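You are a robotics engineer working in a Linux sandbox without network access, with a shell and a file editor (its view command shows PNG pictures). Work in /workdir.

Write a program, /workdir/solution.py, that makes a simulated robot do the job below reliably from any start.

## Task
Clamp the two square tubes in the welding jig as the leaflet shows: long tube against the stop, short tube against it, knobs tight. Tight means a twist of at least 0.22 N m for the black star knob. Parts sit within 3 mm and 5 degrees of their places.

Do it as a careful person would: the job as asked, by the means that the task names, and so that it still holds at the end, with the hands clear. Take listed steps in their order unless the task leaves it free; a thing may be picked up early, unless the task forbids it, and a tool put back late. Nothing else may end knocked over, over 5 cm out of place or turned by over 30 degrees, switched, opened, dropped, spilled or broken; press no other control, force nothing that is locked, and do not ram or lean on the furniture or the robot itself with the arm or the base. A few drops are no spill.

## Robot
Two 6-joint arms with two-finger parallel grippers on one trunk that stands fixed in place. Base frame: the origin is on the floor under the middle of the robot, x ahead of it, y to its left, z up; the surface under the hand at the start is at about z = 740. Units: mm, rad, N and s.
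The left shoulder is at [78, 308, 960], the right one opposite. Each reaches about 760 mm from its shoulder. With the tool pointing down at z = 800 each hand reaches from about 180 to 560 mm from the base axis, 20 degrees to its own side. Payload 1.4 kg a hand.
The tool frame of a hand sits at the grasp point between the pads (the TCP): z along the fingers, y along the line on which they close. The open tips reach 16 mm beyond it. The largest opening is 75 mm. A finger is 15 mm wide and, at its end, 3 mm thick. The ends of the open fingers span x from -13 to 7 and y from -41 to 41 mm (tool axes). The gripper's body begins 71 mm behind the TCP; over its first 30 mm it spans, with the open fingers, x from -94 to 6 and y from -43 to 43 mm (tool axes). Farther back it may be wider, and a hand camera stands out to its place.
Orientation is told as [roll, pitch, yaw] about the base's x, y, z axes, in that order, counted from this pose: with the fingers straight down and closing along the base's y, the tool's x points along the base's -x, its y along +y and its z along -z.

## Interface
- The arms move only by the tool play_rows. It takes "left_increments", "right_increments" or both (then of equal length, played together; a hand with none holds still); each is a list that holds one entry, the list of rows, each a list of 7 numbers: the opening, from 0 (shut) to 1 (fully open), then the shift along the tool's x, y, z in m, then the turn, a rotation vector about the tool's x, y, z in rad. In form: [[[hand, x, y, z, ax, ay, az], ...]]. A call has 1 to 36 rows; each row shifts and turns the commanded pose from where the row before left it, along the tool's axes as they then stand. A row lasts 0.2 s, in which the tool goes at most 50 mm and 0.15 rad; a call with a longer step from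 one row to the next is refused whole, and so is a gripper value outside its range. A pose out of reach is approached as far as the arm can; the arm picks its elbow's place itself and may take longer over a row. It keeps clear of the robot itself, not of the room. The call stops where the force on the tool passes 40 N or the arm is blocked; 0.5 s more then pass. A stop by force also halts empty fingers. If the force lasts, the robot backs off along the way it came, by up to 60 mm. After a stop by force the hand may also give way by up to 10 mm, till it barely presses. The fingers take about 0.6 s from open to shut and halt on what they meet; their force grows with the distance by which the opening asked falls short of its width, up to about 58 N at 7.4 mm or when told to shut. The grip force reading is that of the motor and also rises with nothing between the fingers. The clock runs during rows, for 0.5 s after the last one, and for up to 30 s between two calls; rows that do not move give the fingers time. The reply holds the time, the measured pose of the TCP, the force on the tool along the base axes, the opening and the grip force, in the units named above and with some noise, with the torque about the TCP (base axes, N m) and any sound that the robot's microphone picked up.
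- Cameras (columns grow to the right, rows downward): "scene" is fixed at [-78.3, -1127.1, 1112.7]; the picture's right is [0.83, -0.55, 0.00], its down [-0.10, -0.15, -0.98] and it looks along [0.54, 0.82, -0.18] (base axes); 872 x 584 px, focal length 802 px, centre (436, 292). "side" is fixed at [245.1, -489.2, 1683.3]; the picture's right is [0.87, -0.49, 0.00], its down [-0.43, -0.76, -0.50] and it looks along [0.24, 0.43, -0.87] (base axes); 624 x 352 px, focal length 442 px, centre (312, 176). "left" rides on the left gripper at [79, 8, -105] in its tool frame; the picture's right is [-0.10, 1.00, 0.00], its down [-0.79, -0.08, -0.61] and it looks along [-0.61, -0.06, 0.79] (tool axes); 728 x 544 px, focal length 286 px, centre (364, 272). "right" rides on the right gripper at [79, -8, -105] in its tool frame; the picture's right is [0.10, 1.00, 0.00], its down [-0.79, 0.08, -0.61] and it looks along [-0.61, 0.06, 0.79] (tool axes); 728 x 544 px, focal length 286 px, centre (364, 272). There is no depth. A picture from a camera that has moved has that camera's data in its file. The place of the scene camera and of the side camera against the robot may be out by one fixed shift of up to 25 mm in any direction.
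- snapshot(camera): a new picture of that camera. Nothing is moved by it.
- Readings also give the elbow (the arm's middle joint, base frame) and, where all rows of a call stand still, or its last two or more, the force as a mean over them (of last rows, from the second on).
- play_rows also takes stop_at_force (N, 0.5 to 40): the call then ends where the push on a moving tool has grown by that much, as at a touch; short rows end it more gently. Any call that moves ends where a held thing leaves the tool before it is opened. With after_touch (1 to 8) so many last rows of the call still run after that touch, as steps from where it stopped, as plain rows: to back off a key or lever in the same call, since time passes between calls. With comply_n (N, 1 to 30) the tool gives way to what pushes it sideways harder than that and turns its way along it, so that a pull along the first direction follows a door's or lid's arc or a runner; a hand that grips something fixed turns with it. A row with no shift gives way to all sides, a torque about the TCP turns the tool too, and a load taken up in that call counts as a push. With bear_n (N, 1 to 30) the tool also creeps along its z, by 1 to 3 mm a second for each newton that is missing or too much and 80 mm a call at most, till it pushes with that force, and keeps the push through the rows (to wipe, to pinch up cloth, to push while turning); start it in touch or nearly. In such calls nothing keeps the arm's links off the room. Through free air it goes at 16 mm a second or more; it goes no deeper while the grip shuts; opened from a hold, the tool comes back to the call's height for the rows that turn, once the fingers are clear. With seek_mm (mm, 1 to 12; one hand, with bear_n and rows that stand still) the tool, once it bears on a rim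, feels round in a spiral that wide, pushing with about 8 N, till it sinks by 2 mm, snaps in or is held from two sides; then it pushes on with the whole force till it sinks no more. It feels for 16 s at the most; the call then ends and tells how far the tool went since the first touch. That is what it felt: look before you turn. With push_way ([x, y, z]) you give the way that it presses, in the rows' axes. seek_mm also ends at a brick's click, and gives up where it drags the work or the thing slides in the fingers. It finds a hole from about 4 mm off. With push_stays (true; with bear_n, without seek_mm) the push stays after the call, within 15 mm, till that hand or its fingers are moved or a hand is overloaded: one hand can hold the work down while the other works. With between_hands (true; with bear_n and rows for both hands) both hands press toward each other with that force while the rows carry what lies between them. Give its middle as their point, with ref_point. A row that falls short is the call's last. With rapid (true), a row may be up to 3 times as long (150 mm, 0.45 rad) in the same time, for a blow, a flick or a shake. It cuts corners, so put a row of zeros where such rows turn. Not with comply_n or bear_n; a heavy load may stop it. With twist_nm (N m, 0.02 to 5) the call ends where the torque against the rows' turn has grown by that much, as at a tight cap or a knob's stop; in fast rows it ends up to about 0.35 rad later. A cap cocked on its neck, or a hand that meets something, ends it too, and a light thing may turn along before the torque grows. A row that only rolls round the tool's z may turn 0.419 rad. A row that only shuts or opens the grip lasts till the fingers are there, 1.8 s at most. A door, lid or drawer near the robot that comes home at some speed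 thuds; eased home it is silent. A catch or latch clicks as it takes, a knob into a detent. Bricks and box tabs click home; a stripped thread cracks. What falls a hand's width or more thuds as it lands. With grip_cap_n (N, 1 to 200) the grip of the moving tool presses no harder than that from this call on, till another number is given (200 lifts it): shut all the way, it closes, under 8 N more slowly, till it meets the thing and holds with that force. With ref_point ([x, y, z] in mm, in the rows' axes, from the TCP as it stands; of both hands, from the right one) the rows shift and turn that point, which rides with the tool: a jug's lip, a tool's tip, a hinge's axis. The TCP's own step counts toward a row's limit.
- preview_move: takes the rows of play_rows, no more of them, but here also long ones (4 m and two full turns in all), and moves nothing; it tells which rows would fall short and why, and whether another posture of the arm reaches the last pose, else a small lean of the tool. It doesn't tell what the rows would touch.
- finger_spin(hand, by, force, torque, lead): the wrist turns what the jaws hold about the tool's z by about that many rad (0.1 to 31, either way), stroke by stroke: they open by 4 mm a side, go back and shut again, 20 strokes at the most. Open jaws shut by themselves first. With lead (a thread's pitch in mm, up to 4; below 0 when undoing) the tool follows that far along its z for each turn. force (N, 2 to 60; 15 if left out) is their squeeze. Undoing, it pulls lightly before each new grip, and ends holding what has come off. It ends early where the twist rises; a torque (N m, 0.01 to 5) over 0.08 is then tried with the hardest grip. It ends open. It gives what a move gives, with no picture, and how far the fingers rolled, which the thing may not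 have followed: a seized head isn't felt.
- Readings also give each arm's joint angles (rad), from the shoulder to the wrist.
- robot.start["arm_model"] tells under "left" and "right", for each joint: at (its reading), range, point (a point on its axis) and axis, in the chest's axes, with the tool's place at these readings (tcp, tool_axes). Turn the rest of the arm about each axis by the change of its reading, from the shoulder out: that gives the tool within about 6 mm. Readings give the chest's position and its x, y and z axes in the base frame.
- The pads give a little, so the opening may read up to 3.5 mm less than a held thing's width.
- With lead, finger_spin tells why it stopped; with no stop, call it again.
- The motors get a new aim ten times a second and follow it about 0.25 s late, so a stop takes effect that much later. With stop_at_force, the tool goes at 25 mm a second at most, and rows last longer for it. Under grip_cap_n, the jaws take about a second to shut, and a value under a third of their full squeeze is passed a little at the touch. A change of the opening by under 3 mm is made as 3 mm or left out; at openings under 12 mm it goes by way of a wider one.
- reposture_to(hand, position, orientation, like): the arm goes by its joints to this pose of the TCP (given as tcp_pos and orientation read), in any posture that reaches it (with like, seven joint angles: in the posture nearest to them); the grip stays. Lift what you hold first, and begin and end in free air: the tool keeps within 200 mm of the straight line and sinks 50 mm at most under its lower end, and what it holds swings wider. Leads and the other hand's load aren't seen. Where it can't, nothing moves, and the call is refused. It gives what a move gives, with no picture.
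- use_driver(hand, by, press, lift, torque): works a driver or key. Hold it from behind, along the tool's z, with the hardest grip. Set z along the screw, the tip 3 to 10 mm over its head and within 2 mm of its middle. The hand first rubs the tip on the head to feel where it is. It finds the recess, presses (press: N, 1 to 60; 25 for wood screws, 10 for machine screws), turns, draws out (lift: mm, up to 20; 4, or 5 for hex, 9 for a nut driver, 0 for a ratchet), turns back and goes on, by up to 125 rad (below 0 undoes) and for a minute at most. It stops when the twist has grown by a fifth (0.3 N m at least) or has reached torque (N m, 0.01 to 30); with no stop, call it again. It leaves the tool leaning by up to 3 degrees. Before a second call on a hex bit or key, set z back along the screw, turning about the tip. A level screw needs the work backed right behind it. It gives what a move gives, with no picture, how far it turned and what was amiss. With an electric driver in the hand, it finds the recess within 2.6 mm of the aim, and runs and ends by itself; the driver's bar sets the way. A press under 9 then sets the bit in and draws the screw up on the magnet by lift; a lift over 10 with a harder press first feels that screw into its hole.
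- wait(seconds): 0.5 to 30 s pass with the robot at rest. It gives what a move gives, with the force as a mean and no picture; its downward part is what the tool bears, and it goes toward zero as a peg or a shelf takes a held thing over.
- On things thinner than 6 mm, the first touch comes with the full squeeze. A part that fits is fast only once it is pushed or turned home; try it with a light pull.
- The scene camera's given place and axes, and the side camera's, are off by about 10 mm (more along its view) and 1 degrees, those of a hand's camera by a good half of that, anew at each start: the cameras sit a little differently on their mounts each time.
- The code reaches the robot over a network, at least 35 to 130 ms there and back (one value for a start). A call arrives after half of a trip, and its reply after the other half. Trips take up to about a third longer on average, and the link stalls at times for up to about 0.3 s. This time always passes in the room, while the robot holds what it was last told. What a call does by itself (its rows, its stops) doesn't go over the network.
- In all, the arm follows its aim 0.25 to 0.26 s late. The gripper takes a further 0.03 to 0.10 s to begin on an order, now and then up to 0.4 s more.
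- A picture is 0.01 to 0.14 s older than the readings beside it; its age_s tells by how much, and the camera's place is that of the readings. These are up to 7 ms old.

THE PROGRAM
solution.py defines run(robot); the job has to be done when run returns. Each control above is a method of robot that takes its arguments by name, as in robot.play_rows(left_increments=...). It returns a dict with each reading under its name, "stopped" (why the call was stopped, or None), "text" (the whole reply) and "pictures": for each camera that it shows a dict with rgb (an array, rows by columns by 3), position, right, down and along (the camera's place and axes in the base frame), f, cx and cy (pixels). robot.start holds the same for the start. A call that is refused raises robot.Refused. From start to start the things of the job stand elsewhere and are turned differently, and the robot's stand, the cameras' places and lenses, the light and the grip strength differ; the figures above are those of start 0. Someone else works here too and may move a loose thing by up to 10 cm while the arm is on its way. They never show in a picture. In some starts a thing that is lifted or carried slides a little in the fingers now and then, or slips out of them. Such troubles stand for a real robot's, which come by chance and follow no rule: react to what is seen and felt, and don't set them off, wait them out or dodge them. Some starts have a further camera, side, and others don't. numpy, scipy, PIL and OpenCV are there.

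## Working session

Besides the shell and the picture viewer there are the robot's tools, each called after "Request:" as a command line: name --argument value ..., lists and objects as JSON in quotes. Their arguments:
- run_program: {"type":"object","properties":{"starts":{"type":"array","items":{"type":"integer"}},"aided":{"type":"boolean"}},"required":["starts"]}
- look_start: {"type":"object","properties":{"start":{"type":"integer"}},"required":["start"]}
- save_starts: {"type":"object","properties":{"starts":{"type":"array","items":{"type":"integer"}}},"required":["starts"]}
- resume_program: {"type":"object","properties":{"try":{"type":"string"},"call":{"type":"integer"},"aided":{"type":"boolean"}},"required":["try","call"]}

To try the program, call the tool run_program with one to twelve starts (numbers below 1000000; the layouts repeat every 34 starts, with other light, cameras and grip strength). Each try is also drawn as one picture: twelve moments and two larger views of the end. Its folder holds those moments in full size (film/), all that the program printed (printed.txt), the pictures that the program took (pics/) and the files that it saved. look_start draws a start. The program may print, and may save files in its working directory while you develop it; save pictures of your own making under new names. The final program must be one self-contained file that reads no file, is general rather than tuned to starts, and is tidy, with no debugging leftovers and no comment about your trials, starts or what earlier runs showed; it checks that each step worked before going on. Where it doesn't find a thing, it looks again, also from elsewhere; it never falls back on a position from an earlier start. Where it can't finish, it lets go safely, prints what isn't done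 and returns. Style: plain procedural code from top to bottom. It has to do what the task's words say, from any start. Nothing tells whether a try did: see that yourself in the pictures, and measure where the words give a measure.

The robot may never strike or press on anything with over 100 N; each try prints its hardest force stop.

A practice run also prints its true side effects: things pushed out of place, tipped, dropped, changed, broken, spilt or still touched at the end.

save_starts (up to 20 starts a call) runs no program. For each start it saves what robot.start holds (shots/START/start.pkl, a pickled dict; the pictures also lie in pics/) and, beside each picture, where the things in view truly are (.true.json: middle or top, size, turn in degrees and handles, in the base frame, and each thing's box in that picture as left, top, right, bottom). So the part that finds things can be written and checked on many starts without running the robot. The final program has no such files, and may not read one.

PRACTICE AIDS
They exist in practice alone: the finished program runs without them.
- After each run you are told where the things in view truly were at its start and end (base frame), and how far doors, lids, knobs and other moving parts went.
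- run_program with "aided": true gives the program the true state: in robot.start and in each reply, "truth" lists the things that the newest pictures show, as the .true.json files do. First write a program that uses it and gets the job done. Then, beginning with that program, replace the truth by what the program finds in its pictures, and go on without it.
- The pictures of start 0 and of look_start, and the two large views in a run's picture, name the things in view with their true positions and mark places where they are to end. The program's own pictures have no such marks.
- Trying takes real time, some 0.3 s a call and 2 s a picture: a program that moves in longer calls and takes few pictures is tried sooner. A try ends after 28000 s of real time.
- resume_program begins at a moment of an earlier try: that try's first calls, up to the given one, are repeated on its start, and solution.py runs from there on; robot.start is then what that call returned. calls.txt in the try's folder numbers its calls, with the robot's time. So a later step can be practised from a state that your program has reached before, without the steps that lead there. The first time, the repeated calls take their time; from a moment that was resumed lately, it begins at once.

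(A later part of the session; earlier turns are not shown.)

Request:
run_program --starts '[220,221,222,223,224,225,226,227,228,229]'

```text
start 220: the program ran to its end; ended at 346 s after 218 calls; force stops 0; side effects: none; picture: runs/047_start220/film.png
truly, at the start (base frame, mm): fixture plate middle [440.0, 130.0, 781.0], turned -90.0 degrees; blue tube cradle middle [625.0, 442.0, 760.0], turned -114.0 degrees; blue tube cradle middle [253.0, 477.0, 760.0], turned -139.0 degrees; blue tube cradle middle [420.0, 430.0, 762.0], turned -90.0 degrees; blue tube cradle middle [420.0, 350.0, 762.0], turned -90.0 degrees; orange end stop middle [500.0, 390.0, 767.0], turned -90.0 degrees; long square tube middle [524.0, -177.0, 770.0], turned -92.0 degrees; short square tube middle [459.0, -175.0, 770.0], turned -92.0 degrees; red clamp bridge middle [410.0, -182.0, 778.0], turned 93.0 degrees; black star knob middle [233.0, -131.0, 754.0], turned -43.0 degrees; black star knob middle [297.0, -308.0, 755.0], turned 168.0 degrees; locator rack middle [420.0, 390.0, 749.0], turned -90.0 degrees; tube board middle [414.0, -174.0, 749.0], turned -92.0 degrees
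truly, at the end (base frame, mm): fixture plate middle [440.0, 130.0, 781.0], turned -90.0 degrees; blue tube cradle middle [658.0, 384.0, 751.0], turned -107.0 degrees; blue tube cradle middle [440.0, 130.0, 770.0], turned -180.0 degrees; blue tube cradle middle [490.0, 180.0, 770.0], turned 90.0 degrees; blue tube cradle middle [490.0, 80.0, 770.0], turned 90.0 degrees; orange end stop middle [500.0, 390.0, 767.0], turned -90.0 degrees; long square tube middle [524.0, -177.0, 770.0], turned -92.0 degrees; short square tube middle [459.0, -175.0, 770.0], turned -92.0 degrees; red clamp bridge middle [410.0, -182.0, 778.0], turned 93.0 degrees; black star knob middle [233.0, -131.0, 754.0], turned -43.0 degrees; black star knob middle [297.0, -308.0, 755.0], turned 168.0 degrees; locator rack middle [420.0, 390.0, 749.0], turned -90.0 degrees; leaflet middle [782.0, 101.0, 873.0], turned -97.0 degrees; tube board middle [414.0, -174.0, 749.0], turned -92.0 degrees
Trying again: the cradle is no longer where it was
Stopped: no free way for the left arm
Not done: cradle, stop, long tube, short tube, bridge, knob, knob

start 221: the program ran to its end; ended at 1103 s after 509 calls; force stops 0; side effects: none; picture: runs/047_start221/film.png
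truly, at the start (base frame, mm): fixture plate middle [390.0, 130.0, 781.0], turned -90.0 degrees; blue tube cradle middle [188.0, 514.0, 760.0], turned 142.0 degrees; blue tube cradle middle [279.0, 497.0, 757.0], turned 167.0 degrees; blue tube cradle middle [370.0, 430.0, 762.0], turned -90.0 degrees; blue tube cradle middle [370.0, 350.0, 762.0], turned -90.0 degrees; orange end stop middle [441.0, 528.0, 765.0], turned -31.0 degrees; long square tube middle [544.0, -171.0, 764.0], turned 131.0 degrees; short square tube middle [405.0, -153.0, 770.0], turned -94.0 degrees; red clamp bridge middle [340.0, -149.0, 778.0], turned -94.0 degrees; black star knob middle [285.0, -92.0, 772.0], turned -154.0 degrees; black star knob middle [364.0, -260.0, 772.0], turned -150.0 degrees; locator rack middle [370.0, 390.0, 749.0], turned -90.0 degrees; tube board middle [360.0, -150.0, 749.0], turned -94.0 degrees
truly, at the end (base frame, mm): fixture plate middle [390.0, 130.0, 781.0], turned -90.0 degrees; blue tube cradle middle [390.0, 130.0, 770.0], turned 0.0 degrees; blue tube cradle middle [340.0, 130.0, 770.0], turned 0.0 degrees; blue tube cradle middle [440.0, 180.0, 770.0], turned 91.0 degrees; blue tube cradle middle [440.0, 80.0, 770.0], turned 90.0 degrees; orange end stop middle [440.0, 231.0, 775.0], turned -15.0 degrees; long square tube middle [441.0, 119.0, 786.0], turned 90.0 degrees; short square tube middle [368.0, 131.0, 786.0], turned -180.0 degrees; red clamp bridge middle [366.0, 131.0, 786.0], turned -90.0 degrees; black star knob middle [365.0, 175.0, 821.0], turned -108.0 degrees; black star knob middle [365.0, 85.0, 821.0], turned -111.0 degrees; locator rack middle [370.0, 390.0, 749.0], turned -90.0 degrees; tube board middle [360.0,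 -150.0, 749.0], turned -94.0 degrees

start 222: the program ran to its end; ended at 1115 s after 517 calls; force stops 0; side effects: none; picture: runs/047_start222/film.png
truly, at the start (base frame, mm): fixture plate middle [490.0, -20.0, 781.0], turned -90.0 degrees; blue tube cradle middle [318.0, 346.0, 760.0], turned -180.0 degrees; blue tube cradle middle [481.0, 378.0, 760.0], turned 164.0 degrees; blue tube cradle middle [470.0, 280.0, 762.0], turned -90.0 degrees; blue tube cradle middle [470.0, 200.0, 762.0], turned -90.0 degrees; orange end stop middle [724.0, 238.0, 765.0], turned -24.0 degrees; long square tube middle [645.0, -330.0, 764.0], turned -52.0 degrees; short square tube middle [508.0, -325.0, 770.0], turned -90.0 degrees; red clamp bridge middle [434.0, -361.0, 778.0], turned 119.0 degrees; black star knob middle [391.0, -229.0, 772.0], turned -42.0 degrees; black star knob middle [331.0, -389.0, 772.0], turned 156.0 degrees; tube board middle [463.0, -324.0, 749.0], turned -90.0 degrees; locator rack middle [470.0, 240.0, 749.0], turned -90.0 degrees
truly, at the end (base frame, mm): fixture plate middle [490.0, -20.0, 781.0], turned -90.0 degrees; blue tube cradle middle [440.0, -20.0, 770.0], turned 0.0 degrees; blue tube cradle middle [540.0, 30.0, 770.0], turned 90.0 degrees; blue tube cradle middle [490.0, -20.0, 770.0], turned 180.0 degrees; blue tube cradle middle [540.0, -70.0, 770.0], turned -90.0 degrees; orange end stop middle [540.0, 81.0, 775.0], turned -7.0 degrees; long square tube middle [541.0, -31.0, 786.0], turned 90.0 degrees; short square tube middle [468.0, -20.0, 786.0], turned 0.0 degrees; red clamp bridge middle [466.0, -20.0, 786.0], turned -90.0 degrees; black star knob middle [465.0, 25.0, 821.0], turned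 -94.0 degrees; black star knob middle [465.0, -65.0, 821.0], turned -110.0 degrees; tube board middle [463.0, -324.0, 749.0], turned -90.0 degrees; locator rack middle [470.0, 240.0, 749.0], turned -90.0 degrees

start 223: the program ran to its end; ended at 1184 s after 552 calls; force stops 0; side effects: none; picture: runs/047_start223/film.png
truly, at the start (base frame, mm): fixture plate middle [540.0, 130.0, 781.0], turned -90.0 degrees; blue tube cradle middle [534.0, 531.0, 760.0], turned -134.0 degrees; blue tube cradle middle [383.0, 524.0, 760.0], turned 119.0 degrees; blue tube cradle middle [520.0, 430.0, 762.0], turned -90.0 degrees; blue tube cradle middle [520.0, 350.0, 762.0], turned -90.0 degrees; orange end stop middle [600.0, 390.0, 767.0], turned -90.0 degrees; long square tube middle [620.0, -165.0, 770.0], turned -90.0 degrees; short square tube middle [555.0, -165.0, 770.0], turned -90.0 degrees; red clamp bridge middle [490.0, -165.0, 778.0], turned -90.0 degrees; black star knob middle [342.0, -88.0, 754.0], turned 100.0 degrees; black star knob middle [427.0, -275.0, 772.0], turned -61.0 degrees; locator rack middle [520.0, 390.0, 749.0], turned -90.0 degrees; tube board middle [510.0, -165.0, 749.0], turned -90.0 degrees
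truly, at the end (base frame, mm): fixture plate middle [540.0, 130.0, 781.0], turned -90.0 degrees; blue tube cradle middle [490.0, 130.0, 770.0], turned 179.0 degrees; blue tube cradle middle [590.0, 180.0, 770.0], turned 90.0 degrees; blue tube cradle middle [590.0, 80.0, 770.0], turned -90.0 degrees; blue tube cradle middle [540.0, 130.0, 770.0], turned 179.0 degrees; orange end stop middle [590.0, 230.0, 775.0], turned -119.0 degrees; long square tube middle [591.0, 119.0, 786.0], turned 90.0 degrees; short square tube middle [518.0, 130.0, 786.0], turned 179.0 degrees; red clamp bridge middle [516.0, 131.0, 786.0], turned -90.0 degrees; black star knob middle [515.0, 175.0, 821.0], turned 87.0 degrees; black star knob middle [515.0, 85.0, 821.0], turned -97.0 degrees; locator rack middle [520.0, 390.0, 749.0], turned -90.0 degrees

start 224: the program ran to its end; ended at 1167 s after 529 calls; force stops 0; side effects: none; picture: runs/047_start224/film.png
truly, at the start (base frame, mm): fixture plate middle [440.0, 130.0, 781.0], turned -90.0 degrees; blue tube cradle middle [253.0, 513.0, 760.0], turned -34.0 degrees; blue tube cradle middle [351.0, 540.0, 760.0], turned 32.0 degrees; blue tube cradle middle [420.0, 430.0, 762.0], turned -90.0 degrees; blue tube cradle middle [420.0, 350.0, 762.0], turned -90.0 degrees; orange end stop middle [500.0, 390.0, 767.0], turned -90.0 degrees; long square tube middle [582.0, -197.0, 765.0], turned -161.0 degrees; short square tube middle [445.0, -174.0, 770.0], turned -99.0 degrees; red clamp bridge middle [381.0, -163.0, 778.0], turned -99.0 degrees; black star knob middle [330.0, -78.0, 772.0], turned 138.0 degrees; black star knob middle [265.0, -247.0, 772.0], turned -72.0 degrees; tube board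 middle [401.0, -166.0, 749.0], turned -99.0 degrees; locator rack middle [420.0, 390.0, 749.0], turned -90.0 degrees
truly, at the end (base frame, mm): fixture plate middle [440.0, 130.0, 781.0], turned -90.0 degrees; blue tube cradle middle [440.0, 130.0, 770.0], turned 0.0 degrees; blue tube cradle middle [490.0, 180.0, 770.0], turned -90.0 degrees; blue tube cradle middle [490.0, 80.0, 770.0], turned 90.0 degrees; blue tube cradle middle [390.0, 130.0, 770.0], turned 180.0 degrees; orange end stop middle [490.0, 230.0, 775.0], turned -108.0 degrees; long square tube middle [491.0, 119.0, 786.0], turned -90.0 degrees; short square tube middle [418.0, 130.0, 786.0], turned 179.0 degrees; red clamp bridge middle [415.0, 131.0, 786.0], turned -90.0 degrees; black star knob middle [415.0, 175.0, 821.0], turned 99.0 degrees; black star knob middle [415.0, 85.0, 821.0], turned -4.0 degrees; locator rack middle [420.0, 390.0, 749.0], turned -90.0 degrees; tube board middle [401.0, -166.0, 749.0], turned -99.0 degrees
Trying again: the knob is no longer where it was

start 225: the program ran to its end; ended at 1242 s after 595 calls; force stops 0; side effects: none; picture: runs/047_start225/film.png
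truly, at the start (base frame, mm): fixture plate middle [440.0, 180.0, 781.0], turned -90.0 degrees; blue tube cradle middle [571.0, 544.0, 760.0], turned -52.0 degrees; blue tube cradle middle [432.0, 604.0, 760.0], turned 161.0 degrees; blue tube cradle middle [420.0, 480.0, 762.0], turned -90.0 degrees; blue tube cradle middle [420.0, 400.0, 762.0], turned -90.0 degrees; orange end stop middle [500.0, 440.0, 767.0], turned -90.0 degrees; long square tube middle [594.0, -107.0, 764.0], turned -138.0 degrees; short square tube middle [455.0, -115.0, 770.0], turned -90.0 degrees; red clamp bridge middle [390.0, -115.0, 778.0], turned -90.0 degrees; black star knob middle [254.0, -84.0, 756.0], turned 149.0 degrees; black star knob middle [314.0, -220.0, 772.0], turned -31.0 degrees; locator rack middle [420.0, 440.0, 749.0], turned -90.0 degrees; tube board middle [410.0, -115.0, 749.0], turned -90.0 degrees
truly, at the end (base frame, mm): fixture plate middle [440.0, 180.0, 781.0], turned -90.0 degrees; blue tube cradle middle [390.0, 181.0, 770.0], turned 180.0 degrees; blue tube cradle middle [490.0, 131.0, 770.0], turned 90.0 degrees; blue tube cradle middle [440.0, 180.0, 770.0], turned 180.0 degrees; blue tube cradle middle [490.0, 231.0, 770.0], turned 90.0 degrees; orange end stop middle [490.0, 281.0, 775.0], turned -101.0 degrees; long square tube middle [491.0, 169.0, 786.0], turned -90.0 degrees; short square tube middle [418.0, 181.0, 786.0], turned 0.0 degrees; red clamp bridge middle [415.0, 181.0, 786.0], turned -90.0 degrees; black star knob middle [415.0, 135.0, 821.0], turned -123.0 degrees; black star knob middle [415.0, 225.0, 821.0], turned 87.0 degrees; locator rack middle [420.0, 440.0, 749.0], turned -90.0 degrees
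Trying again: the cradle is no longer where it was

start 226: the program ran to its end; ended at 1118 s after 519 calls; force stops 0; side effects: none; picture: runs/047_start226/film.png
truly, at the start (base frame, mm): fixture plate middle [440.0, 180.0, 781.0], turned -90.0 degrees; blue tube cradle middle [356.0, 586.0, 760.0], turned 26.0 degrees; blue tube cradle middle [581.0, 520.0, 760.0], turned -15.0 degrees; blue tube cradle middle [420.0, 480.0, 762.0], turned -90.0 degrees; blue tube cradle middle [420.0, 400.0, 762.0], turned -90.0 degrees; orange end stop middle [500.0, 440.0, 767.0], turned -90.0 degrees; long square tube middle [520.0, -115.0, 770.0], turned -90.0 degrees; short square tube middle [455.0, -115.0, 770.0], turned -90.0 degrees; red clamp bridge middle [390.0, -115.0, 778.0], turned -90.0 degrees; black star knob middle [226.0, -44.0, 754.0], turned 150.0 degrees; black star knob middle [300.0, -232.0, 772.0], turned -2.0 degrees; locator rack middle [420.0, 440.0, 749.0], turned -90.0 degrees; tube board middle [410.0, -115.0, 749.0], turned -90.0 degrees
truly, at the end (base frame, mm): fixture plate middle [440.0, 180.0, 781.0], turned -90.0 degrees; blue tube cradle middle [490.0, 230.0, 770.0], turned -90.0 degrees; blue tube cradle middle [390.0, 180.0, 770.0], turned 0.0 degrees; blue tube cradle middle [490.0, 130.0, 770.0], turned 90.0 degrees; blue tube cradle middle [440.0, 180.0, 770.0], turned 180.0 degrees; orange end stop middle [490.0, 280.0, 775.0], turned -89.0 degrees; long square tube middle [491.0, 169.0, 786.0], turned -90.0 degrees; short square tube middle [418.0, 180.0, 786.0], turned 0.0 degrees; red clamp bridge middle [416.0, 180.0, 786.0], turned -90.0 degrees; black star knob middle [415.0, 225.0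, 821.0], turned 0.0 degrees; black star knob middle [415.0, 135.0, 821.0], turned 72.0 degrees; locator rack middle [420.0, 440.0, 749.0], turned -90.0 degrees

start 227: the program ran to its end; ended at 1189 s after 559 calls; force stops 0; side effects: none; picture: runs/047_start227/film.png
truly, at the start (base frame, mm): fixture plate middle [490.0, 130.0, 781.0], turned -90.0 degrees; blue tube cradle middle [345.0, 520.0, 760.0], turned 72.0 degrees; blue tube cradle middle [713.0, 429.0, 760.0], turned -50.0 degrees; blue tube cradle middle [470.0, 430.0, 762.0], turned -90.0 degrees; blue tube cradle middle [470.0, 350.0, 762.0], turned -90.0 degrees; orange end stop middle [640.0, 409.0, 752.0], turned -93.0 degrees; long square tube middle [632.0, -110.0, 765.0], turned -158.0 degrees; short square tube middle [499.0, -166.0, 770.0], turned -90.0 degrees; red clamp bridge middle [434.0, -166.0, 778.0], turned -90.0 degrees; black star knob middle [342.0, -83.0, 772.0], turned 161.0 degrees; black star knob middle [353.0, -230.0, 772.0], turned -131.0 degrees; tube board middle [454.0, -166.0, 749.0], turned -90.0 degrees; locator rack middle [470.0, 390.0, 749.0], turned -90.0 degrees
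truly, at the end (base frame, mm): fixture plate middle [490.0, 130.0, 781.0], turned -90.0 degrees; blue tube cradle middle [540.0, 180.0, 770.0], turned -90.0 degrees; blue tube cradle middle [440.0, 130.0, 770.0], turned 180.0 degrees; blue tube cradle middle [540.0, 80.0, 770.0], turned 90.0 degrees; blue tube cradle middle [490.0, 130.0, 770.0], turned -180.0 degrees; orange end stop middle [540.0, 230.0, 775.0], turned 151.0 degrees; long square tube middle [541.0, 119.0, 786.0], turned -90.0 degrees; short square tube middle [468.0, 130.0, 786.0], turned 180.0 degrees; red clamp bridge middle [466.0, 130.0, 786.0], turned -90.0 degrees; black star knob middle [465.0, 175.0, 821.0], turned -151.0 degrees; black star knob middle [465.0, 85.0, 821.0], turned -152.0 degrees; locator rack middle [470.0, 390.0, 749.0], turned -90.0 degrees; tube board middle [454.0, -166.0, 749.0], turned -90.0 degrees

start 228: the program ran to its end; ended at 1222 s after 557 calls; force stops 0; side effects: none; picture: runs/047_start228/film.png
truly, at the start (base frame, mm): fixture plate middle [440.0, 180.0, 781.0], turned -90.0 degrees; blue tube cradle middle [334.0, 593.0, 760.0], turned 175.0 degrees; blue tube cradle middle [525.0, 599.0, 760.0], turned 163.0 degrees; blue tube cradle middle [420.0, 480.0, 762.0], turned -90.0 degrees; blue tube cradle middle [420.0, 400.0, 762.0], turned -90.0 degrees; orange end stop middle [500.0, 440.0, 767.0], turned -90.0 degrees; long square tube middle [523.0, -123.0, 770.0], turned -91.0 degrees; short square tube middle [458.0, -122.0, 770.0], turned -91.0 degrees; red clamp bridge middle [393.0, -120.0, 778.0], turned -91.0 degrees; black star knob middle [210.0, -73.0, 754.0], turned -16.0 degrees; black star knob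 middle [226.0, -135.0, 754.0], turned 59.0 degrees; tube board middle [413.0, -120.0, 749.0], turned -91.0 degrees; locator rack middle [420.0, 440.0, 749.0], turned -90.0 degrees
truly, at the end (base frame, mm): fixture plate middle [440.0, 180.0, 781.0], turned -90.0 degrees; blue tube cradle middle [490.0, 230.0, 770.0], turned 90.0 degrees; blue tube cradle middle [390.0, 180.0, 770.0], turned -180.0 degrees; blue tube cradle middle [490.0, 130.0, 770.0], turned 90.0 degrees; blue tube cradle middle [440.0, 180.0, 770.0], turned -180.0 degrees; orange end stop middle [490.0, 281.0, 775.0], turned -104.0 degrees; long square tube middle [491.0, 169.0, 786.0], turned -90.0 degrees; short square tube middle [418.0, 180.0, 786.0], turned 0.0 degrees; red clamp bridge middle [415.0, 179.0, 786.0], turned -90.0 degrees; black star knob middle [415.0, 135.0, 821.0], turned -62.0 degrees; black star knob middle [415.0, 225.0, 821.0], turned 101.0 degrees; locator rack middle [420.0, 440.0, 749.0], turned -90.0 degrees

start 229: the program ran to its end; ended at 1174 s after 555 calls; force stops 0; side effects: none; picture: runs/047_start229/film.png
truly, at the start (base frame, mm): fixture plate middle [440.0, 80.0, 781.0], turned -90.0 degrees; blue tube cradle middle [390.0, 481.0, 760.0], turned 66.0 degrees; blue tube cradle middle [333.0, 466.0, 760.0], turned 173.0 degrees; blue tube cradle middle [420.0, 380.0, 762.0], turned -90.0 degrees; blue tube cradle middle [420.0, 300.0, 762.0], turned -90.0 degrees; orange end stop middle [646.0, 375.0, 765.0], turned -78.0 degrees; long square tube middle [519.0, -206.0, 770.0], turned -84.0 degrees; short square tube middle [455.0, -213.0, 770.0], turned -84.0 degrees; red clamp bridge middle [390.0, -220.0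, 778.0], turned -84.0 degrees; black star knob middle [241.0, -167.0, 754.0], turned 176.0 degrees; black star knob middle [259.0, -272.0, 756.0], turned -95.0 degrees; tube board middle [410.0, -217.0, 749.0], turned -84.0 degrees; locator rack middle [420.0, 340.0, 749.0], turned -90.0 degrees
truly, at the end (base frame, mm): fixture plate middle [440.0, 80.0, 781.0], turned -90.0 degrees; blue tube cradle middle [490.0, 130.0, 770.0], turned -90.0 degrees; blue tube cradle middle [440.0, 80.0, 770.0], turned 180.0 degrees; blue tube cradle middle [490.0, 30.0, 770.0], turned 90.0 degrees; blue tube cradle middle [390.0, 80.0, 770.0], turned 180.0 degrees; orange end stop middle [490.0, 180.0, 775.0], turned -154.0 degrees; long square tube middle [491.0, 69.0, 786.0], turned -90.0 degrees; short square tube middle [418.0, 80.0, 786.0], turned -180.0 degrees; red clamp bridge middle [416.0, 81.0, 786.0], turned -90.0 degrees; black star knob middle [415.0, 125.0, 821.0], turned -168.0 degrees; black star knob middle [415.0, 35.0, 821.0], turned -169.0 degrees; locator rack middle [420.0, 340.0, 749.0], turned -90.0 degrees; tube board middle [410.0, -217.0, 749.0], turned -84.0 degrees
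Trying again: the bridge is no longer where it was
```

View /workdir/runs/047_start220/film.png

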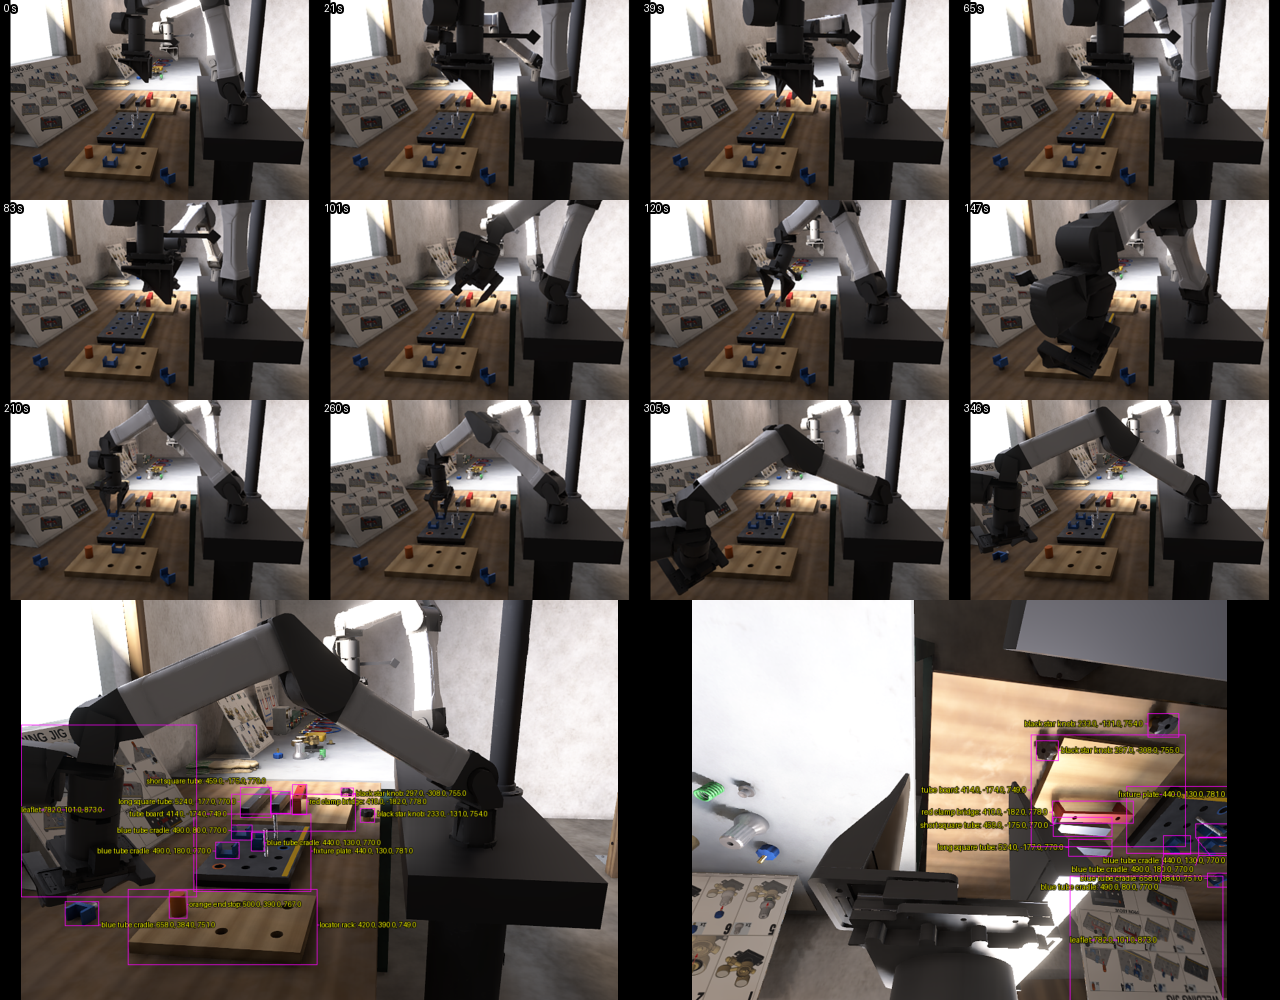

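```bash
cd /workdir && tail -75 runs/047_start220/calls.txt | cut -c1-120 | paste - - - ; ls runs/047_start220/pics | grep png | tail -22 | paste -s; grep -n "no free way" -B48 -A12 src/e_move.py
```

```text
144 259.1 s play_rows	145 260.3 s play_rows	146 261.4 s play_rows
147 263.6 s play_rows	148 263.6 s snapshot	149 269.0 s play_rows
150 269.0 s snapshot	151 270.4 s play_rows	152 271.8 s play_rows
153 272.9 s play_rows	154 274.7 s play_rows	155 280.1 s play_rows
156 280.1 s snapshot	157 281.5 s play_rows	158 282.7 s play_rows
159 283.9 s play_rows	160 285.6 s play_rows	161 287.0 s play_rows
162 288.4 s play_rows	163 289.7 s play_rows	164 291.1 s play_rows
165 292.3 s play_rows	166 293.4 s play_rows	167 295.6 s play_rows
168 295.6 s snapshot	169 299.8 s play_rows	170 299.8 s snapshot
171 302.2 s play_rows	172 302.3 s snapshot	173 305.3 s play_rows
174 305.3 s snapshot	175 307.3 s play_rows	176 307.4 s snapshot
177 308.1 s snapshot	178 309.0 s snapshot	179 310.0 s snapshot
180 310.6 s snapshot	181 311.4 s snapshot	182 312.8 s snapshot
183 313.4 s snapshot	184 314.1 s snapshot	185 314.8 s snapshot
186 315.5 s snapshot	187 316.2 s snapshot	188 316.9 s snapshot
189 317.5 s snapshot	190 318.3 s snapshot	191 319.7 s snapshot
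192 320.5 s snapshot	193 321.4 s snapshot	194 322.2 s snapshot
195 323.0 s snapshot	196 323.9 s snapshot	197 324.6 s snapshot
198 325.4 s snapshot	199 326.1 s snapshot	200 326.8 s snapshot
201 327.5 s snapshot	202 328.5 s snapshot	203 329.2 s snapshot
204 330.1 s snapshot	205 330.9 s snapshot	206 331.7 s snapshot
207 332.5 s snapshot	208 333.5 s snapshot	209 334.2 s snapshot
210 335.3 s snapshot	211 336.2 s snapshot	212 337.1 s snapshot
213 338.2 s snapshot	214 339.3 s snapshot	215 340.1 s snapshot
216 341.0 s snapshot	217 342.2 s snapshot	218 345.9 s play_rows
229_left.png	230_left.png	231_left.png	232_left.png	233_left.png	234_left.png	235_left.png	236_left.png	237_left.png	238_left.png	239_left.png	240_left.png	241_left.png	242_left.png	243_left.png	244_left.png	245_left.png	246_left.png	247_left.png	249_left.png	250_left.png	251_left.png
65-
66-def divided(hand, waypoints, pace):
67-    """A path through the waypoints in joint space, in steps that one row can take."""
68-    path = [waypoints[0]]
69-    for end in waypoints[1:]:
70-        for count in range(1, 200):
71-            piece = np.linspace(path[-1], end, count + 1)
72-            steps = rows_between(forward(hand, piece))
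73-            if max(np.linalg.norm(steps[:, :3], axis=1).max() / 0.048,
74-                   np.linalg.norm(steps[:, 3:], axis=1).max() / 0.145) < pace:
75-                break
76-        path += list(piece[1:])
77-    return np.array(path)
78-
79-
80-def rows_between(poses):
81-    steps = np.linalg.inv(poses[:-1]) @ poses[1:]
82-    return np.c_[steps[:, :3, 3] / 1000, rotation_vector(steps[:, :3, :3])]
83-
84-
85-def rising(arm, joints, rise):
86-    """Waypoints straight up from these readings, as far as the arm gets."""
87-    lifts = np.outer(np.arange(20, rise + 1, 20), Z)
88-    if not len(lifts):
89-        return [joints]
90-    path, reachable = eased_out(arm, shifted(true_tool(arm, joints), lifts))
91-    return [joints, *path[np.cumprod(reachable) > 0]]
92-
93-
94-def route(cell, arm, goal, margin=14):
95-    """Waypoints to the goal that go up and across as far as the things between ask for, pause, and go down."""
96-    heights, points = height_map(cell, margin, [arm.held]), outline_of(arm)
97-    best, widest = None, -np.inf
98-    for out, back in sorted(itertools.product((0, 40, 80, 140), repeat=2), key=sum):
99-        ascent, descent = rising(arm, arm.joints, out), rising(arm, goal, back)[::-1]
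100-        for arch in (0, 0.2, 0.4):
101-            across = [ascent[-1], descent[0]]
102-            if arch:
103-                across.insert(1, np.mean(across, axis=0) - [0, arch, 0, 0, 0, 0])
104-            path = divided(arm.hand, across, 0.5)
105-            gap = min(clearance(heights, true_tool(arm, path), points).min(), body_gap(arm.hand, path).min() + 8)
106-            if gap > widest + 2:
107-                best, widest = ascent + across + descent[:1] * 2 * (back > 0) + descent[1:], gap
108-            if gap > 16:
109-                return best
110-    if widest < 0 and margin > 4:
111-        return route(cell, arm, goal, 4)
112-    if widest < 0:
113:        raise Trouble("no free way for the %s arm" % arm.hand)
114-    return best
115-
116-
117-# ---------------------------------------------------------------- moving
118-
119-def note(arm, reply):
120-    """Take in the readings of a reply."""
121-    axes = pointing(*reply[arm.hand + "_orientation"][::-1])
122-    arm.joints = refined(arm.hand, joints_read(arm.hand, reply), frame(reply[arm.hand + "_tcp_pos"], axes))
123-    arm.width = reply[arm.hand + "_gripper_width"]
124-    arm.force = np.array(reply[arm.hand + "_wrist_force"])  #DBG
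125-    arm.reply = reply
```

```bash
cd /workdir && cat src/e_move.py
```

```text
# ---------------------------------------------------------------- keeping clear

MAP_LOW, MAP_STEP, MAP_SIZE = np.array([-600.0, -900.0]), 2.0, (600, 900)


def map_cells(points):
    return np.clip(((points[..., :2] - MAP_LOW) / MAP_STEP).round().astype(int), 0, np.array(MAP_SIZE) - 1)


def height_map(cell, margin, without=()):
    """How high things stand at each place, each widened by the margin."""
    bodies = [carry(thing.pose, body.corners) for thing in cell.things if thing not in without
              for body in SHAPES[thing.kind].solids]
    bodies.append(carry(base_pose(cell.arms[0], cell.arms[0].flaws), BEAM))
    heights = np.full(MAP_SIZE, BENCH, np.float32)
    for corners in sorted(bodies, key=lambda corners: corners[:, 2].max()):
        outline = cv2.convexHull(map_cells(corners)[:, ::-1].astype(np.int32))
        cv2.fillConvexPoly(heights, outline, float(corners[:, 2].max()))
    reach = round(margin / MAP_STEP)
    return np.maximum(cv2.dilate(heights, (disc(reach, reach) > 0).astype(np.uint8)), cell.ground)


def clearance(heights, poses, points):
    """For each pose, how far its lowest point stays above the map."""
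    gaps, points = np.empty(len(poses)), np.c_[points, np.ones(len(points))].T.astype(np.float32)
    on_map = (np.linalg.inv(frame([*MAP_LOW, 0], np.diag([MAP_STEP, MAP_STEP, 1]))) @ poses).astype(np.float32)
    for start in range(0, len(poses), 100):
        rows, columns, levels = (on_map[start:start + 100, axis] @ points for axis in range(3))
        under = cv2.remap(heights, columns, rows, cv2.INTER_NEAREST, borderMode=cv2.BORDER_REPLICATE)
        gaps[start:start + 100] = (levels - under).min(1)
    return gaps


def outline_of(arm):
    """Points on the hand and on what it holds, in the tool frame."""
    points = hand_points(round(max(arm.width, arm.opening)))
    if arm.held:
        points = np.vstack([points, carry(arm.grip, SHAPES[arm.held.kind].edges[::3, :3])])
    return points


def eased(arm, poses):
    """Readings for the poses, each leaned about its TCP by as little as puts it in reach."""
    leans = np.repeat(np.r_[np.arange(0, 10, 0.25), np.arange(10, 50.0)], 2) * np.tile([-DEG, DEG], 80)
    outward = -to_shoulder(arm, poses[:, :3, 3])
    facing = spins(2, np.arctan2(outward[:, 1], outward[:, 0]))[:, None]
    axes = facing @ spins(1, leans) @ np.swapaxes(facing, 2, 3) @ poses[:, None, :3, :3]
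    joints, reachable = solve(arm, frames(poses[:, None, :3, 3], axes))
    rows, first = np.arange(len(poses)), reachable.argmax(1)
    return joints[rows, first], reachable[rows, first]


def eased_out(arm, poses):
    """The same, with each pose moved ahead by as much as keeps the hand off the robot."""
    lacking = np.clip(10 - body_gap(arm.hand, eased(arm, poses)[0]), 0, 30)
    return eased(arm, shifted(poses, np.outer(lacking, arm.base[:3, 0])))


def straight(start, end, step):
    """Poses on the way from start to end, without the start."""
    change = difference(end, start, np.zeros(3))
    count = int(np.ceil(max(size(change[:3]), 200 * size(change[3:]), 1e-3) / step))
    return np.array([nudged(start, change * k / count, start[:3, 3]) for k in range(1, count + 1)])


def divided(hand, waypoints, pace):
    """A path through the waypoints in joint space, in steps that one row can take."""
    path = [waypoints[0]]
    for end in waypoints[1:]:
        for count in range(1, 200):
            piece = np.linspace(path[-1], end, count + 1)
            steps = rows_between(forward(hand, piece))
            if max(np.linalg.norm(steps[:, :3], axis=1).max() / 0.048,
                   np.linalg.norm(steps[:, 3:], axis=1).max() / 0.145) < pace:
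                break
        path += list(piece[1:])


def rows_between(poses):
    steps = np.linalg.inv(poses[:-1]) @ poses[1:]
    return np.c_[steps[:, :3, 3] / 1000, rotation_vector(steps[:, :3, :3])]


def rising(arm, joints, rise):
    """Waypoints straight up from these readings, as far as the arm gets."""
    lifts = np.outer(np.arange(20, rise + 1, 20), Z)
    if not len(lifts):
        return [joints]
    path, reachable = eased_out(arm, shifted(true_tool(arm, joints), lifts))
    return [joints, *path[np.cumprod(reachable) > 0]]


def route(cell, arm, goal, margin=14):
    """Waypoints to the goal that go up and across as far as the things between ask for, pause, and go down."""
    heights, points = height_map(cell, margin, [arm.held]), outline_of(arm)
    best, widest = None, -np.inf
    for out, back in sorted(itertools.product((0, 40, 80, 140), repeat=2), key=sum):
        ascent, descent = rising(arm, arm.joints, out), rising(arm, goal, back)[::-1]
        for arch in (0, 0.2, 0.4):
            across = [ascent[-1], descent[0]]
            if arch:
                across.insert(1, np.mean(across, axis=0) - [0, arch, 0, 0, 0, 0])
            path = divided(arm.hand, across, 0.5)
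            gap = min(clearance(heights, true_tool(arm, path), points).min(), body_gap(arm.hand, path).min() + 8)
            if gap > widest + 2:
                best, widest = ascent + across + descent[:1] * 2 * (back > 0) + descent[1:], gap
            if gap > 16:
                return best
    if widest < 0 and margin > 4:
        return route(cell, arm, goal, 4)
    if widest < 0:
        raise Trouble("no free way for the %s arm" % arm.hand)
    return best


# ---------------------------------------------------------------- moving

def note(arm, reply):
    """Take in the readings of a reply."""
    axes = pointing(*reply[arm.hand + "_orientation"][::-1])
    arm.joints = refined(arm.hand, joints_read(arm.hand, reply), frame(reply[arm.hand + "_tcp_pos"], axes))
    arm.width = reply[arm.hand + "_gripper_width"]
    arm.force = np.array(reply[arm.hand + "_wrist_force"])  #DBG
    arm.reply = reply
    return reply


def play(arm, aims, **options):
    """Lead the arm through commanded poses in the base frame. Tells whether it went all the way."""
    steps = rows_between(np.array([arm.aim, *aims]))
    rows = np.c_[np.full(len(steps), arm.opening / FULL_OPENING), steps].tolist()
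    for start in range(0, len(rows), 36):
        reply = note(arm, arm.robot.play_rows(**{arm.hand + "_increments": [rows[start:start + 36]]}, **options))
        if reply["stopped"] or "short" in reply["text"]:
            log("  stopped:", reply["stopped"], [line for line in reply["text"].split("\n") if "short" in line])  #DBG
            arm.aim, arm.aim_known = forward(arm.hand, arm.joints), False
            return False
    arm.aim = aims[-1]
    return True


def follow(arm, waypoints, pace=1.0, free=True, **options):
    """Go through readings, commanding ahead of them by what the joints' friction holds back.

    What is left over at the end of a move through free air is made up for in the next ones.
    """
    path = np.array([arm.joints, *waypoints])
    commands = [backward(arm.hand, arm.aim)]
    for before, after in zip(path, path[1:]):
        arm.sense = np.where(np.abs(after - before) > 1e-3, np.sign(after - before), arm.sense)
        commands.append(after + FRICTION_LAG * arm.sense)
    aims = list(forward(arm.hand, divided(arm.hand, commands, pace)[1:]))
    if not play(arm, aims + aims[-1:] * 2, **options):
        return False
    if free:
        arm.aim = forward(arm.hand, commands[-1] + (0.4 if arm.aim_known else 1) * (arm.joints - path[-1]))
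        arm.aim_known = True
    return True


def tool_of(arm):
    return true_tool(arm, arm.joints, arm.sense)


def glide(arm, tool, pace=0.4, **options):
    """Move the tool on a straight line."""
    joints, reachable = eased(arm, straight(tool_of(arm), tool, 18))
    if not reachable[0]:
        raise Trouble("the %s arm is at the end of its reach" % arm.hand)
    return follow(arm, joints[np.cumprod(reachable) > 0], pace, **options)


def set_fingers(arm, opening):
    arm.opening = min(opening, FULL_OPENING)
    play(arm, [arm.aim] * 2)


def travel(cell, arm, goal):
    for _ in range(3):
        unhindered = follow(arm, route(cell, arm, goal)[1:], 0.7 if arm.held else 1.0)
        if arm.held:
            check_held(cell, arm)
        if unhindered and np.abs(arm.joints - goal).max() < 0.1:
            return
    raise Trouble("the %s arm is held up" % arm.hand)


def travel_above(cell, arm, tool, height):
    joints, reachable = eased_out(arm, shifted(tool, height * Z)[None])
    if not reachable[0]:
        raise Trouble("a place is out of the %s arm's reach" % arm.hand)
    travel(cell, arm, joints[0])


def park(cell, arm):
    travel(cell, arm, backward(arm.hand, frame([250, 490 * SIDE[arm.hand], 990], TOOL_DOWN)))


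def take_turn(cell, arm):
    """Get the other arm out of the way."""
    if cell.working not in (None, arm):
        park(cell, cell.working)
    cell.working = arm


def look(arm):
    return make_view(arm, arm.robot.snapshot(camera=arm.hand)["pictures"][arm.hand])


def look_from(cell, arm, joints):
    """Take a picture from this posture, or from as near to it as the arm gets."""
    with contextlib.suppress(Trouble):
        travel(cell, arm, joints)
    return look(arm)


def viewpoints(cell, arm, target, near, far, steep):
    """Free postures that show the target ahead of the fingers, and the directions it is seen from."""
    count, draw = 2500, cell.random.uniform
    axes = pointing(draw(-PI, PI, count), draw(-1.1, 0.7, count), draw(-0.7, 0.7, count))
    mount = camera_mount(arm.hand, arm.flaws)
    sight = unit(np.c_[draw(-0.25, 0.25, count), draw(-0.55, -0.35, count), np.ones(count)]) @ mount[:3, :3].T
    offsets = mount[:3, 3] + sight * draw(near, far, (count, 1))
    poses = frames(target - np.einsum("nij,nj->ni", axes, offsets), axes)
    directions = -np.einsum("nij,nj->ni", axes, sight)
    joints, good = solve(arm, poses)
    good &= (directions[:, 2] > steep) & (joints[:, 2] > JOINT_LOW[2] + 0.22) & (body_gap(arm.hand, joints) > 20)
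    good[good] = clearance(height_map(cell, 24), poses[good], hand_points(FULL_OPENING)[::2]) > 24
    if good.sum() < 5 and far < 600:
        return viewpoints(cell, arm, target, near, far + 50, steep - 0.05)
    if not good.any():
        raise Trouble("the %s hand can't get a view" % arm.hand)
    return joints[good], directions[good]


def lock_on_plate(cell, arm):
    """Find the plate, set the arm's base frame by it, and judge by its edges how sharp the camera is."""
    target, reach = np.zeros(3), 240
    for attempt in range(10):
        joints, directions = viewpoints(cell, arm, target, 300, 360, 0.8)
        view = look_from(cell, arm, joints[np.argmax(directions[:, 2] - 0.1 * np.abs(joints - arm.joints).max(1))])
        fit = find_plate(view, target, reach)
        log("plate", arm.hand, fit.score, fit.count, fit.pose[:3, 3])  #DBG
        if fit.score < 0.55 or fit.count < 150:
            target, reach = np.r_[cell.random.uniform(-1, 1, 2) * [100, 200], 0], 240
            continue
        arm.base = spun(Z, -heading(fit.pose)) @ frame(-fit.pose[:3, 3] * [1, 1, 0]) @ arm.base
        if size(fit.pose[:2, 3]) < 35 and abs(heading(fit.pose)) < 0.2 and fit.score > 0.74 - 0.04 * attempt:
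            arm.sharpness = np.clip(fit.score / 0.89, 0.7, 1) ** 0.5
            return
        target, reach = np.zeros(3), 120
    raise Trouble("the jig's plate is not to be seen")


def gauge_arm(cell, arm):
    """Look at the plate from postures that differ widely, and calibrate the arm. Returns the views."""
    joints, directions = viewpoints(cell, arm, np.zeros(3), 190, 330, 0.6)
    spaced = np.c_[joints * [2, 1, 1, 1, 1.5, 0.8], directions]
    chosen, views = [directions[:, 2].argmax()], []
    while len(chosen) < 20:
        chosen.append(np.linalg.norm(spaced[:, None] - spaced[chosen], axis=2).min(1).argmax())
    while chosen and len(arm.sightings) < 12:
        wanted = chosen[:12 - len(arm.sightings)]
        nearest = min(wanted, key=lambda k: np.abs(joints[k] - arm.joints).max())
        chosen.remove(nearest)
        views.append(look_from(cell, arm, joints[nearest]))
        fit = find_plate(views[-1], np.zeros(3), 30)
        if fit.score > 0.6 and fit.count > 150 and abs(heading(fit.pose)) < 0.3:
            sight_plate(arm, views[-1], fit)
            calibrate(arm)
        log("gauge", arm.hand, fit.score, fit.count, fit.pose[:3, 3])  #DBG
    if len(arm.sightings) < 6:
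        raise Trouble("the %s arm can't be calibrated on the plate" % arm.hand)
    log("flaws", arm.misfit, arm.flaws[:3], arm.flaws[3:21] / DEG, arm.flaws[21:24], arm.flaws[24:] / DEG)  #DBG
    return views


def set_up(robot):
    """What is known at the start: the arms' readings, and a rough guess at where the jig stands."""
    fixtures = [Record(kind="plate", pose=np.eye(4), halo=0, placed=True),
                Record(kind="leaflet", pose=np.eye(4), halo=-60, placed=True)]
    cell = Record(arms=[], things=fixtures, ground=STUD_TOP + 10, working=None, last_seen={},
                  random=np.random.default_rng(0))
    for hand in HANDS:
        arm = Record(robot=robot, hand=hand, base=frame([-465, -80, BENCH - 740]), flaws=USUAL_FLAWS.copy(),
                     sightings=[], sharpness=1, sense=np.zeros(6), opening=FULL_OPENING, held=None, grip=None,
                     aim_known=False)
        note(arm, robot.start)
        arm.aim = forward(hand, arm.joints)
        cell.arms.append(arm)
    return cell


def look_at(cell, arm, target, near, far, count, steep=0.6):
    """Take pictures of a place from directions that differ."""
    joints, directions = viewpoints(cell, arm, target, near, far, steep)
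    taken, views = [], []
    for _ in range(count):
        novelty = np.min([np.linalg.norm(directions - other, axis=1) for other in taken + [-Z]], axis=0)
        effort = np.abs(joints - arm.joints).max(1)
        choice = np.argmax(np.minimum(novelty, 0.75) + 0.4 * directions[:, 2] - 0.1 * effort)
        taken.append(directions[choice])
        views.append(look_from(cell, arm, joints[choice]))
    return views
```

```bash
cd /workdir && cat dbg.py | head -80; cat build.py; python3 build.py; wc -l solution.py
```

```text
import pickle,time
np.set_printoptions(suppress=True,precision=2,linewidth=220)
import sys as _sys
LOGFILE=_sys.stdout if 'OFFLINE' in globals() else open('log.txt','w')
def log(*a):
    print(*[round(float(x),2) if isinstance(x,(float,np.floating)) else x for x in a],file=LOGFILE,flush=True)
def pack_view(v):
    d={k:x for k,x in v.__dict__.items() if k not in('image','clear','hand','arm','held') and not k.startswith('_')}
    d['jpg']=cv2.imencode('.webp',v.image,[cv2.IMWRITE_WEBP_QUALITY,101])[1];d['mask']=cv2.imencode('.png',v.clear.astype(np.uint8))[1]
    d['h']=v.arm.hand;d['held']=[(t.kind,t.pose) for t in v.held];d['solids']=[(b.corners,b.planes) for b in v.hand]
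    return d
NVIEWS=[0]
def keep(v):
    NVIEWS[0]+=1
    with open('views.pkl','ab' if NVIEWS[0]>1 else 'wb') as f:pickle.dump(pack_view(v),f)
def plain(t):return {k:x for k,x in t.__dict__.items() if isinstance(x,(str,float,int,bool,np.ndarray,np.generic,type(None)))}
def dump(cell,name='cell.pkl',first=0):
    pickle.dump(dict(views=[],arms=[dict(plain(a),sightings=[s.__dict__ for s in a.sightings]) for a in cell.arms],
        things=[plain(t) for t in cell.things],working=cell.working and cell.working.hand,ground=cell.ground),open(name,'wb'))
class Counted:
    def __init__(s,robot,n=0):s.robot=robot;s.n=n;s.start=robot.start;s.Refused=robot.Refused
    def __getattr__(s,name):
        f=getattr(s.robot,name)
        def g(**k):
            s.n+=1;return f(**k)
        return g
def checkpoint(cell,tag=''):
    for a in cell.arms:
        if a.held:a.heldi=cell.things.index(a.held)
    n=cell.arms[0].robot.n;log('== checkpoint',n,tag,'t',cell.arms[0].reply['time_s'],cell.arms[1].reply['time_s'],'views',NVIEWS[0],'MB',__import__('resource').getrusage(0).ru_maxrss//1000,'cpu',time.process_time());dump(cell,'state%d.pkl'%n)
def restore(robot,path):
    d=pickle.load(open(path,'rb'));robot=Counted(robot,int(path.split('state')[1][:-4]))
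    cell=Record(arms=[],things=[Record(**t) for t in d['things']],views=[],ground=d['ground'],working=None,last_seen={},random=np.random.default_rng(0))
    for a in d['arms']:
        arm=Record(**{'sharpness':1,**a});arm.robot=robot;arm.sightings=[Record(**s) for s in arm.sightings];arm.reply=dict(time_s=0);cell.arms.append(arm)
        if arm.hand==d['working']:cell.working=arm
        if 'held' not in a:arm.held=cell.things[arm.heldi]
    return cell
def rays(view, pixels):
    pixels = np.asarray(pixels, float)
    local = np.concatenate([(pixels - view.centre) / view.focal, np.ones(pixels.shape[:-1] + (1,))], -1)
    return local @ view.camera[:3, :3].T


def on_level(view, pixels, z):
    """Where the rays of pixels meet a level plane."""
    along, eye = rays(view, pixels), view.camera[:3, 3]
    return eye + along * ((z - eye[2]) / np.minimum(along[..., 2:], -1e-3))


import sys,glob
extra=sys.argv[1] if len(sys.argv)>1 else None
final=extra=='final'
text=''.join(open(f).read() for f in sorted(glob.glob('/workdir/src/*.py')))
if final:
    text=''.join(l for l in text.splitlines(True) if not l.rstrip().endswith('#DBG'))
else:
    text+='\n'+open('/workdir/dbg.py').read()
    if extra:text+='\n'+open(extra).read()
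open('/workdir/solution.py','w').write(text.rstrip()+'\n')
compile(text,'solution.py','exec');print(len(text.splitlines()),'lines')
2181 lines
2179 solution.py
```

Request:
run_program --starts '[220]'

```text
start 220: the program ran to its end; ended at 1171 s after 552 calls; force stops 0; side effects: none; picture: runs/048_start220/film.png
truly, at the start (base frame, mm): fixture plate middle [440.0, 130.0, 781.0], turned -90.0 degrees; blue tube cradle middle [625.0, 442.0, 760.0], turned -114.0 degrees; blue tube cradle middle [253.0, 477.0, 760.0], turned -139.0 degrees; blue tube cradle middle [420.0, 430.0, 762.0], turned -90.0 degrees; blue tube cradle middle [420.0, 350.0, 762.0], turned -90.0 degrees; orange end stop middle [500.0, 390.0, 767.0], turned -90.0 degrees; long square tube middle [524.0, -177.0, 770.0], turned -92.0 degrees; short square tube middle [459.0, -175.0, 770.0], turned -92.0 degrees; red clamp bridge middle [410.0, -182.0, 778.0], turned 93.0 degrees; black star knob middle [233.0, -131.0, 754.0], turned -43.0 degrees; black star knob middle [297.0, -308.0, 755.0], turned 168.0 degrees; locator rack middle [420.0, 390.0, 749.0], turned -90.0 degrees; tube board middle [414.0, -174.0, 749.0], turned -92.0 degrees
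truly, at the end (base frame, mm): fixture plate middle [440.0, 130.0, 781.0], turned -90.0 degrees; blue tube cradle middle [390.0, 130.0, 770.0], turned -179.0 degrees; blue tube cradle middle [440.0, 131.0, 770.0], turned -180.0 degrees; blue tube cradle middle [490.0, 181.0, 770.0], turned 90.0 degrees; blue tube cradle middle [490.0, 81.0, 770.0], turned 90.0 degrees; orange end stop middle [490.0, 231.0, 775.0], turned -119.0 degrees; long square tube middle [491.0, 119.0, 786.0], turned -90.0 degrees; short square tube middle [417.0, 130.0, 786.0], turned -179.0 degrees; red clamp bridge middle [416.0, 131.0, 786.0], turned 90.0 degrees; black star knob middle [415.0, 175.0, 821.0], turned -77.0 degrees; black star knob middle [415.0, 85.0, 821.0], turned -22.0 degrees; locator rack middle [420.0, 390.0, 749.0], turned -90.0 degrees; tube board middle [414.0, -174.0, 749.0], turned -92.0 degrees
Trying again: the knob is no longer where it was
```

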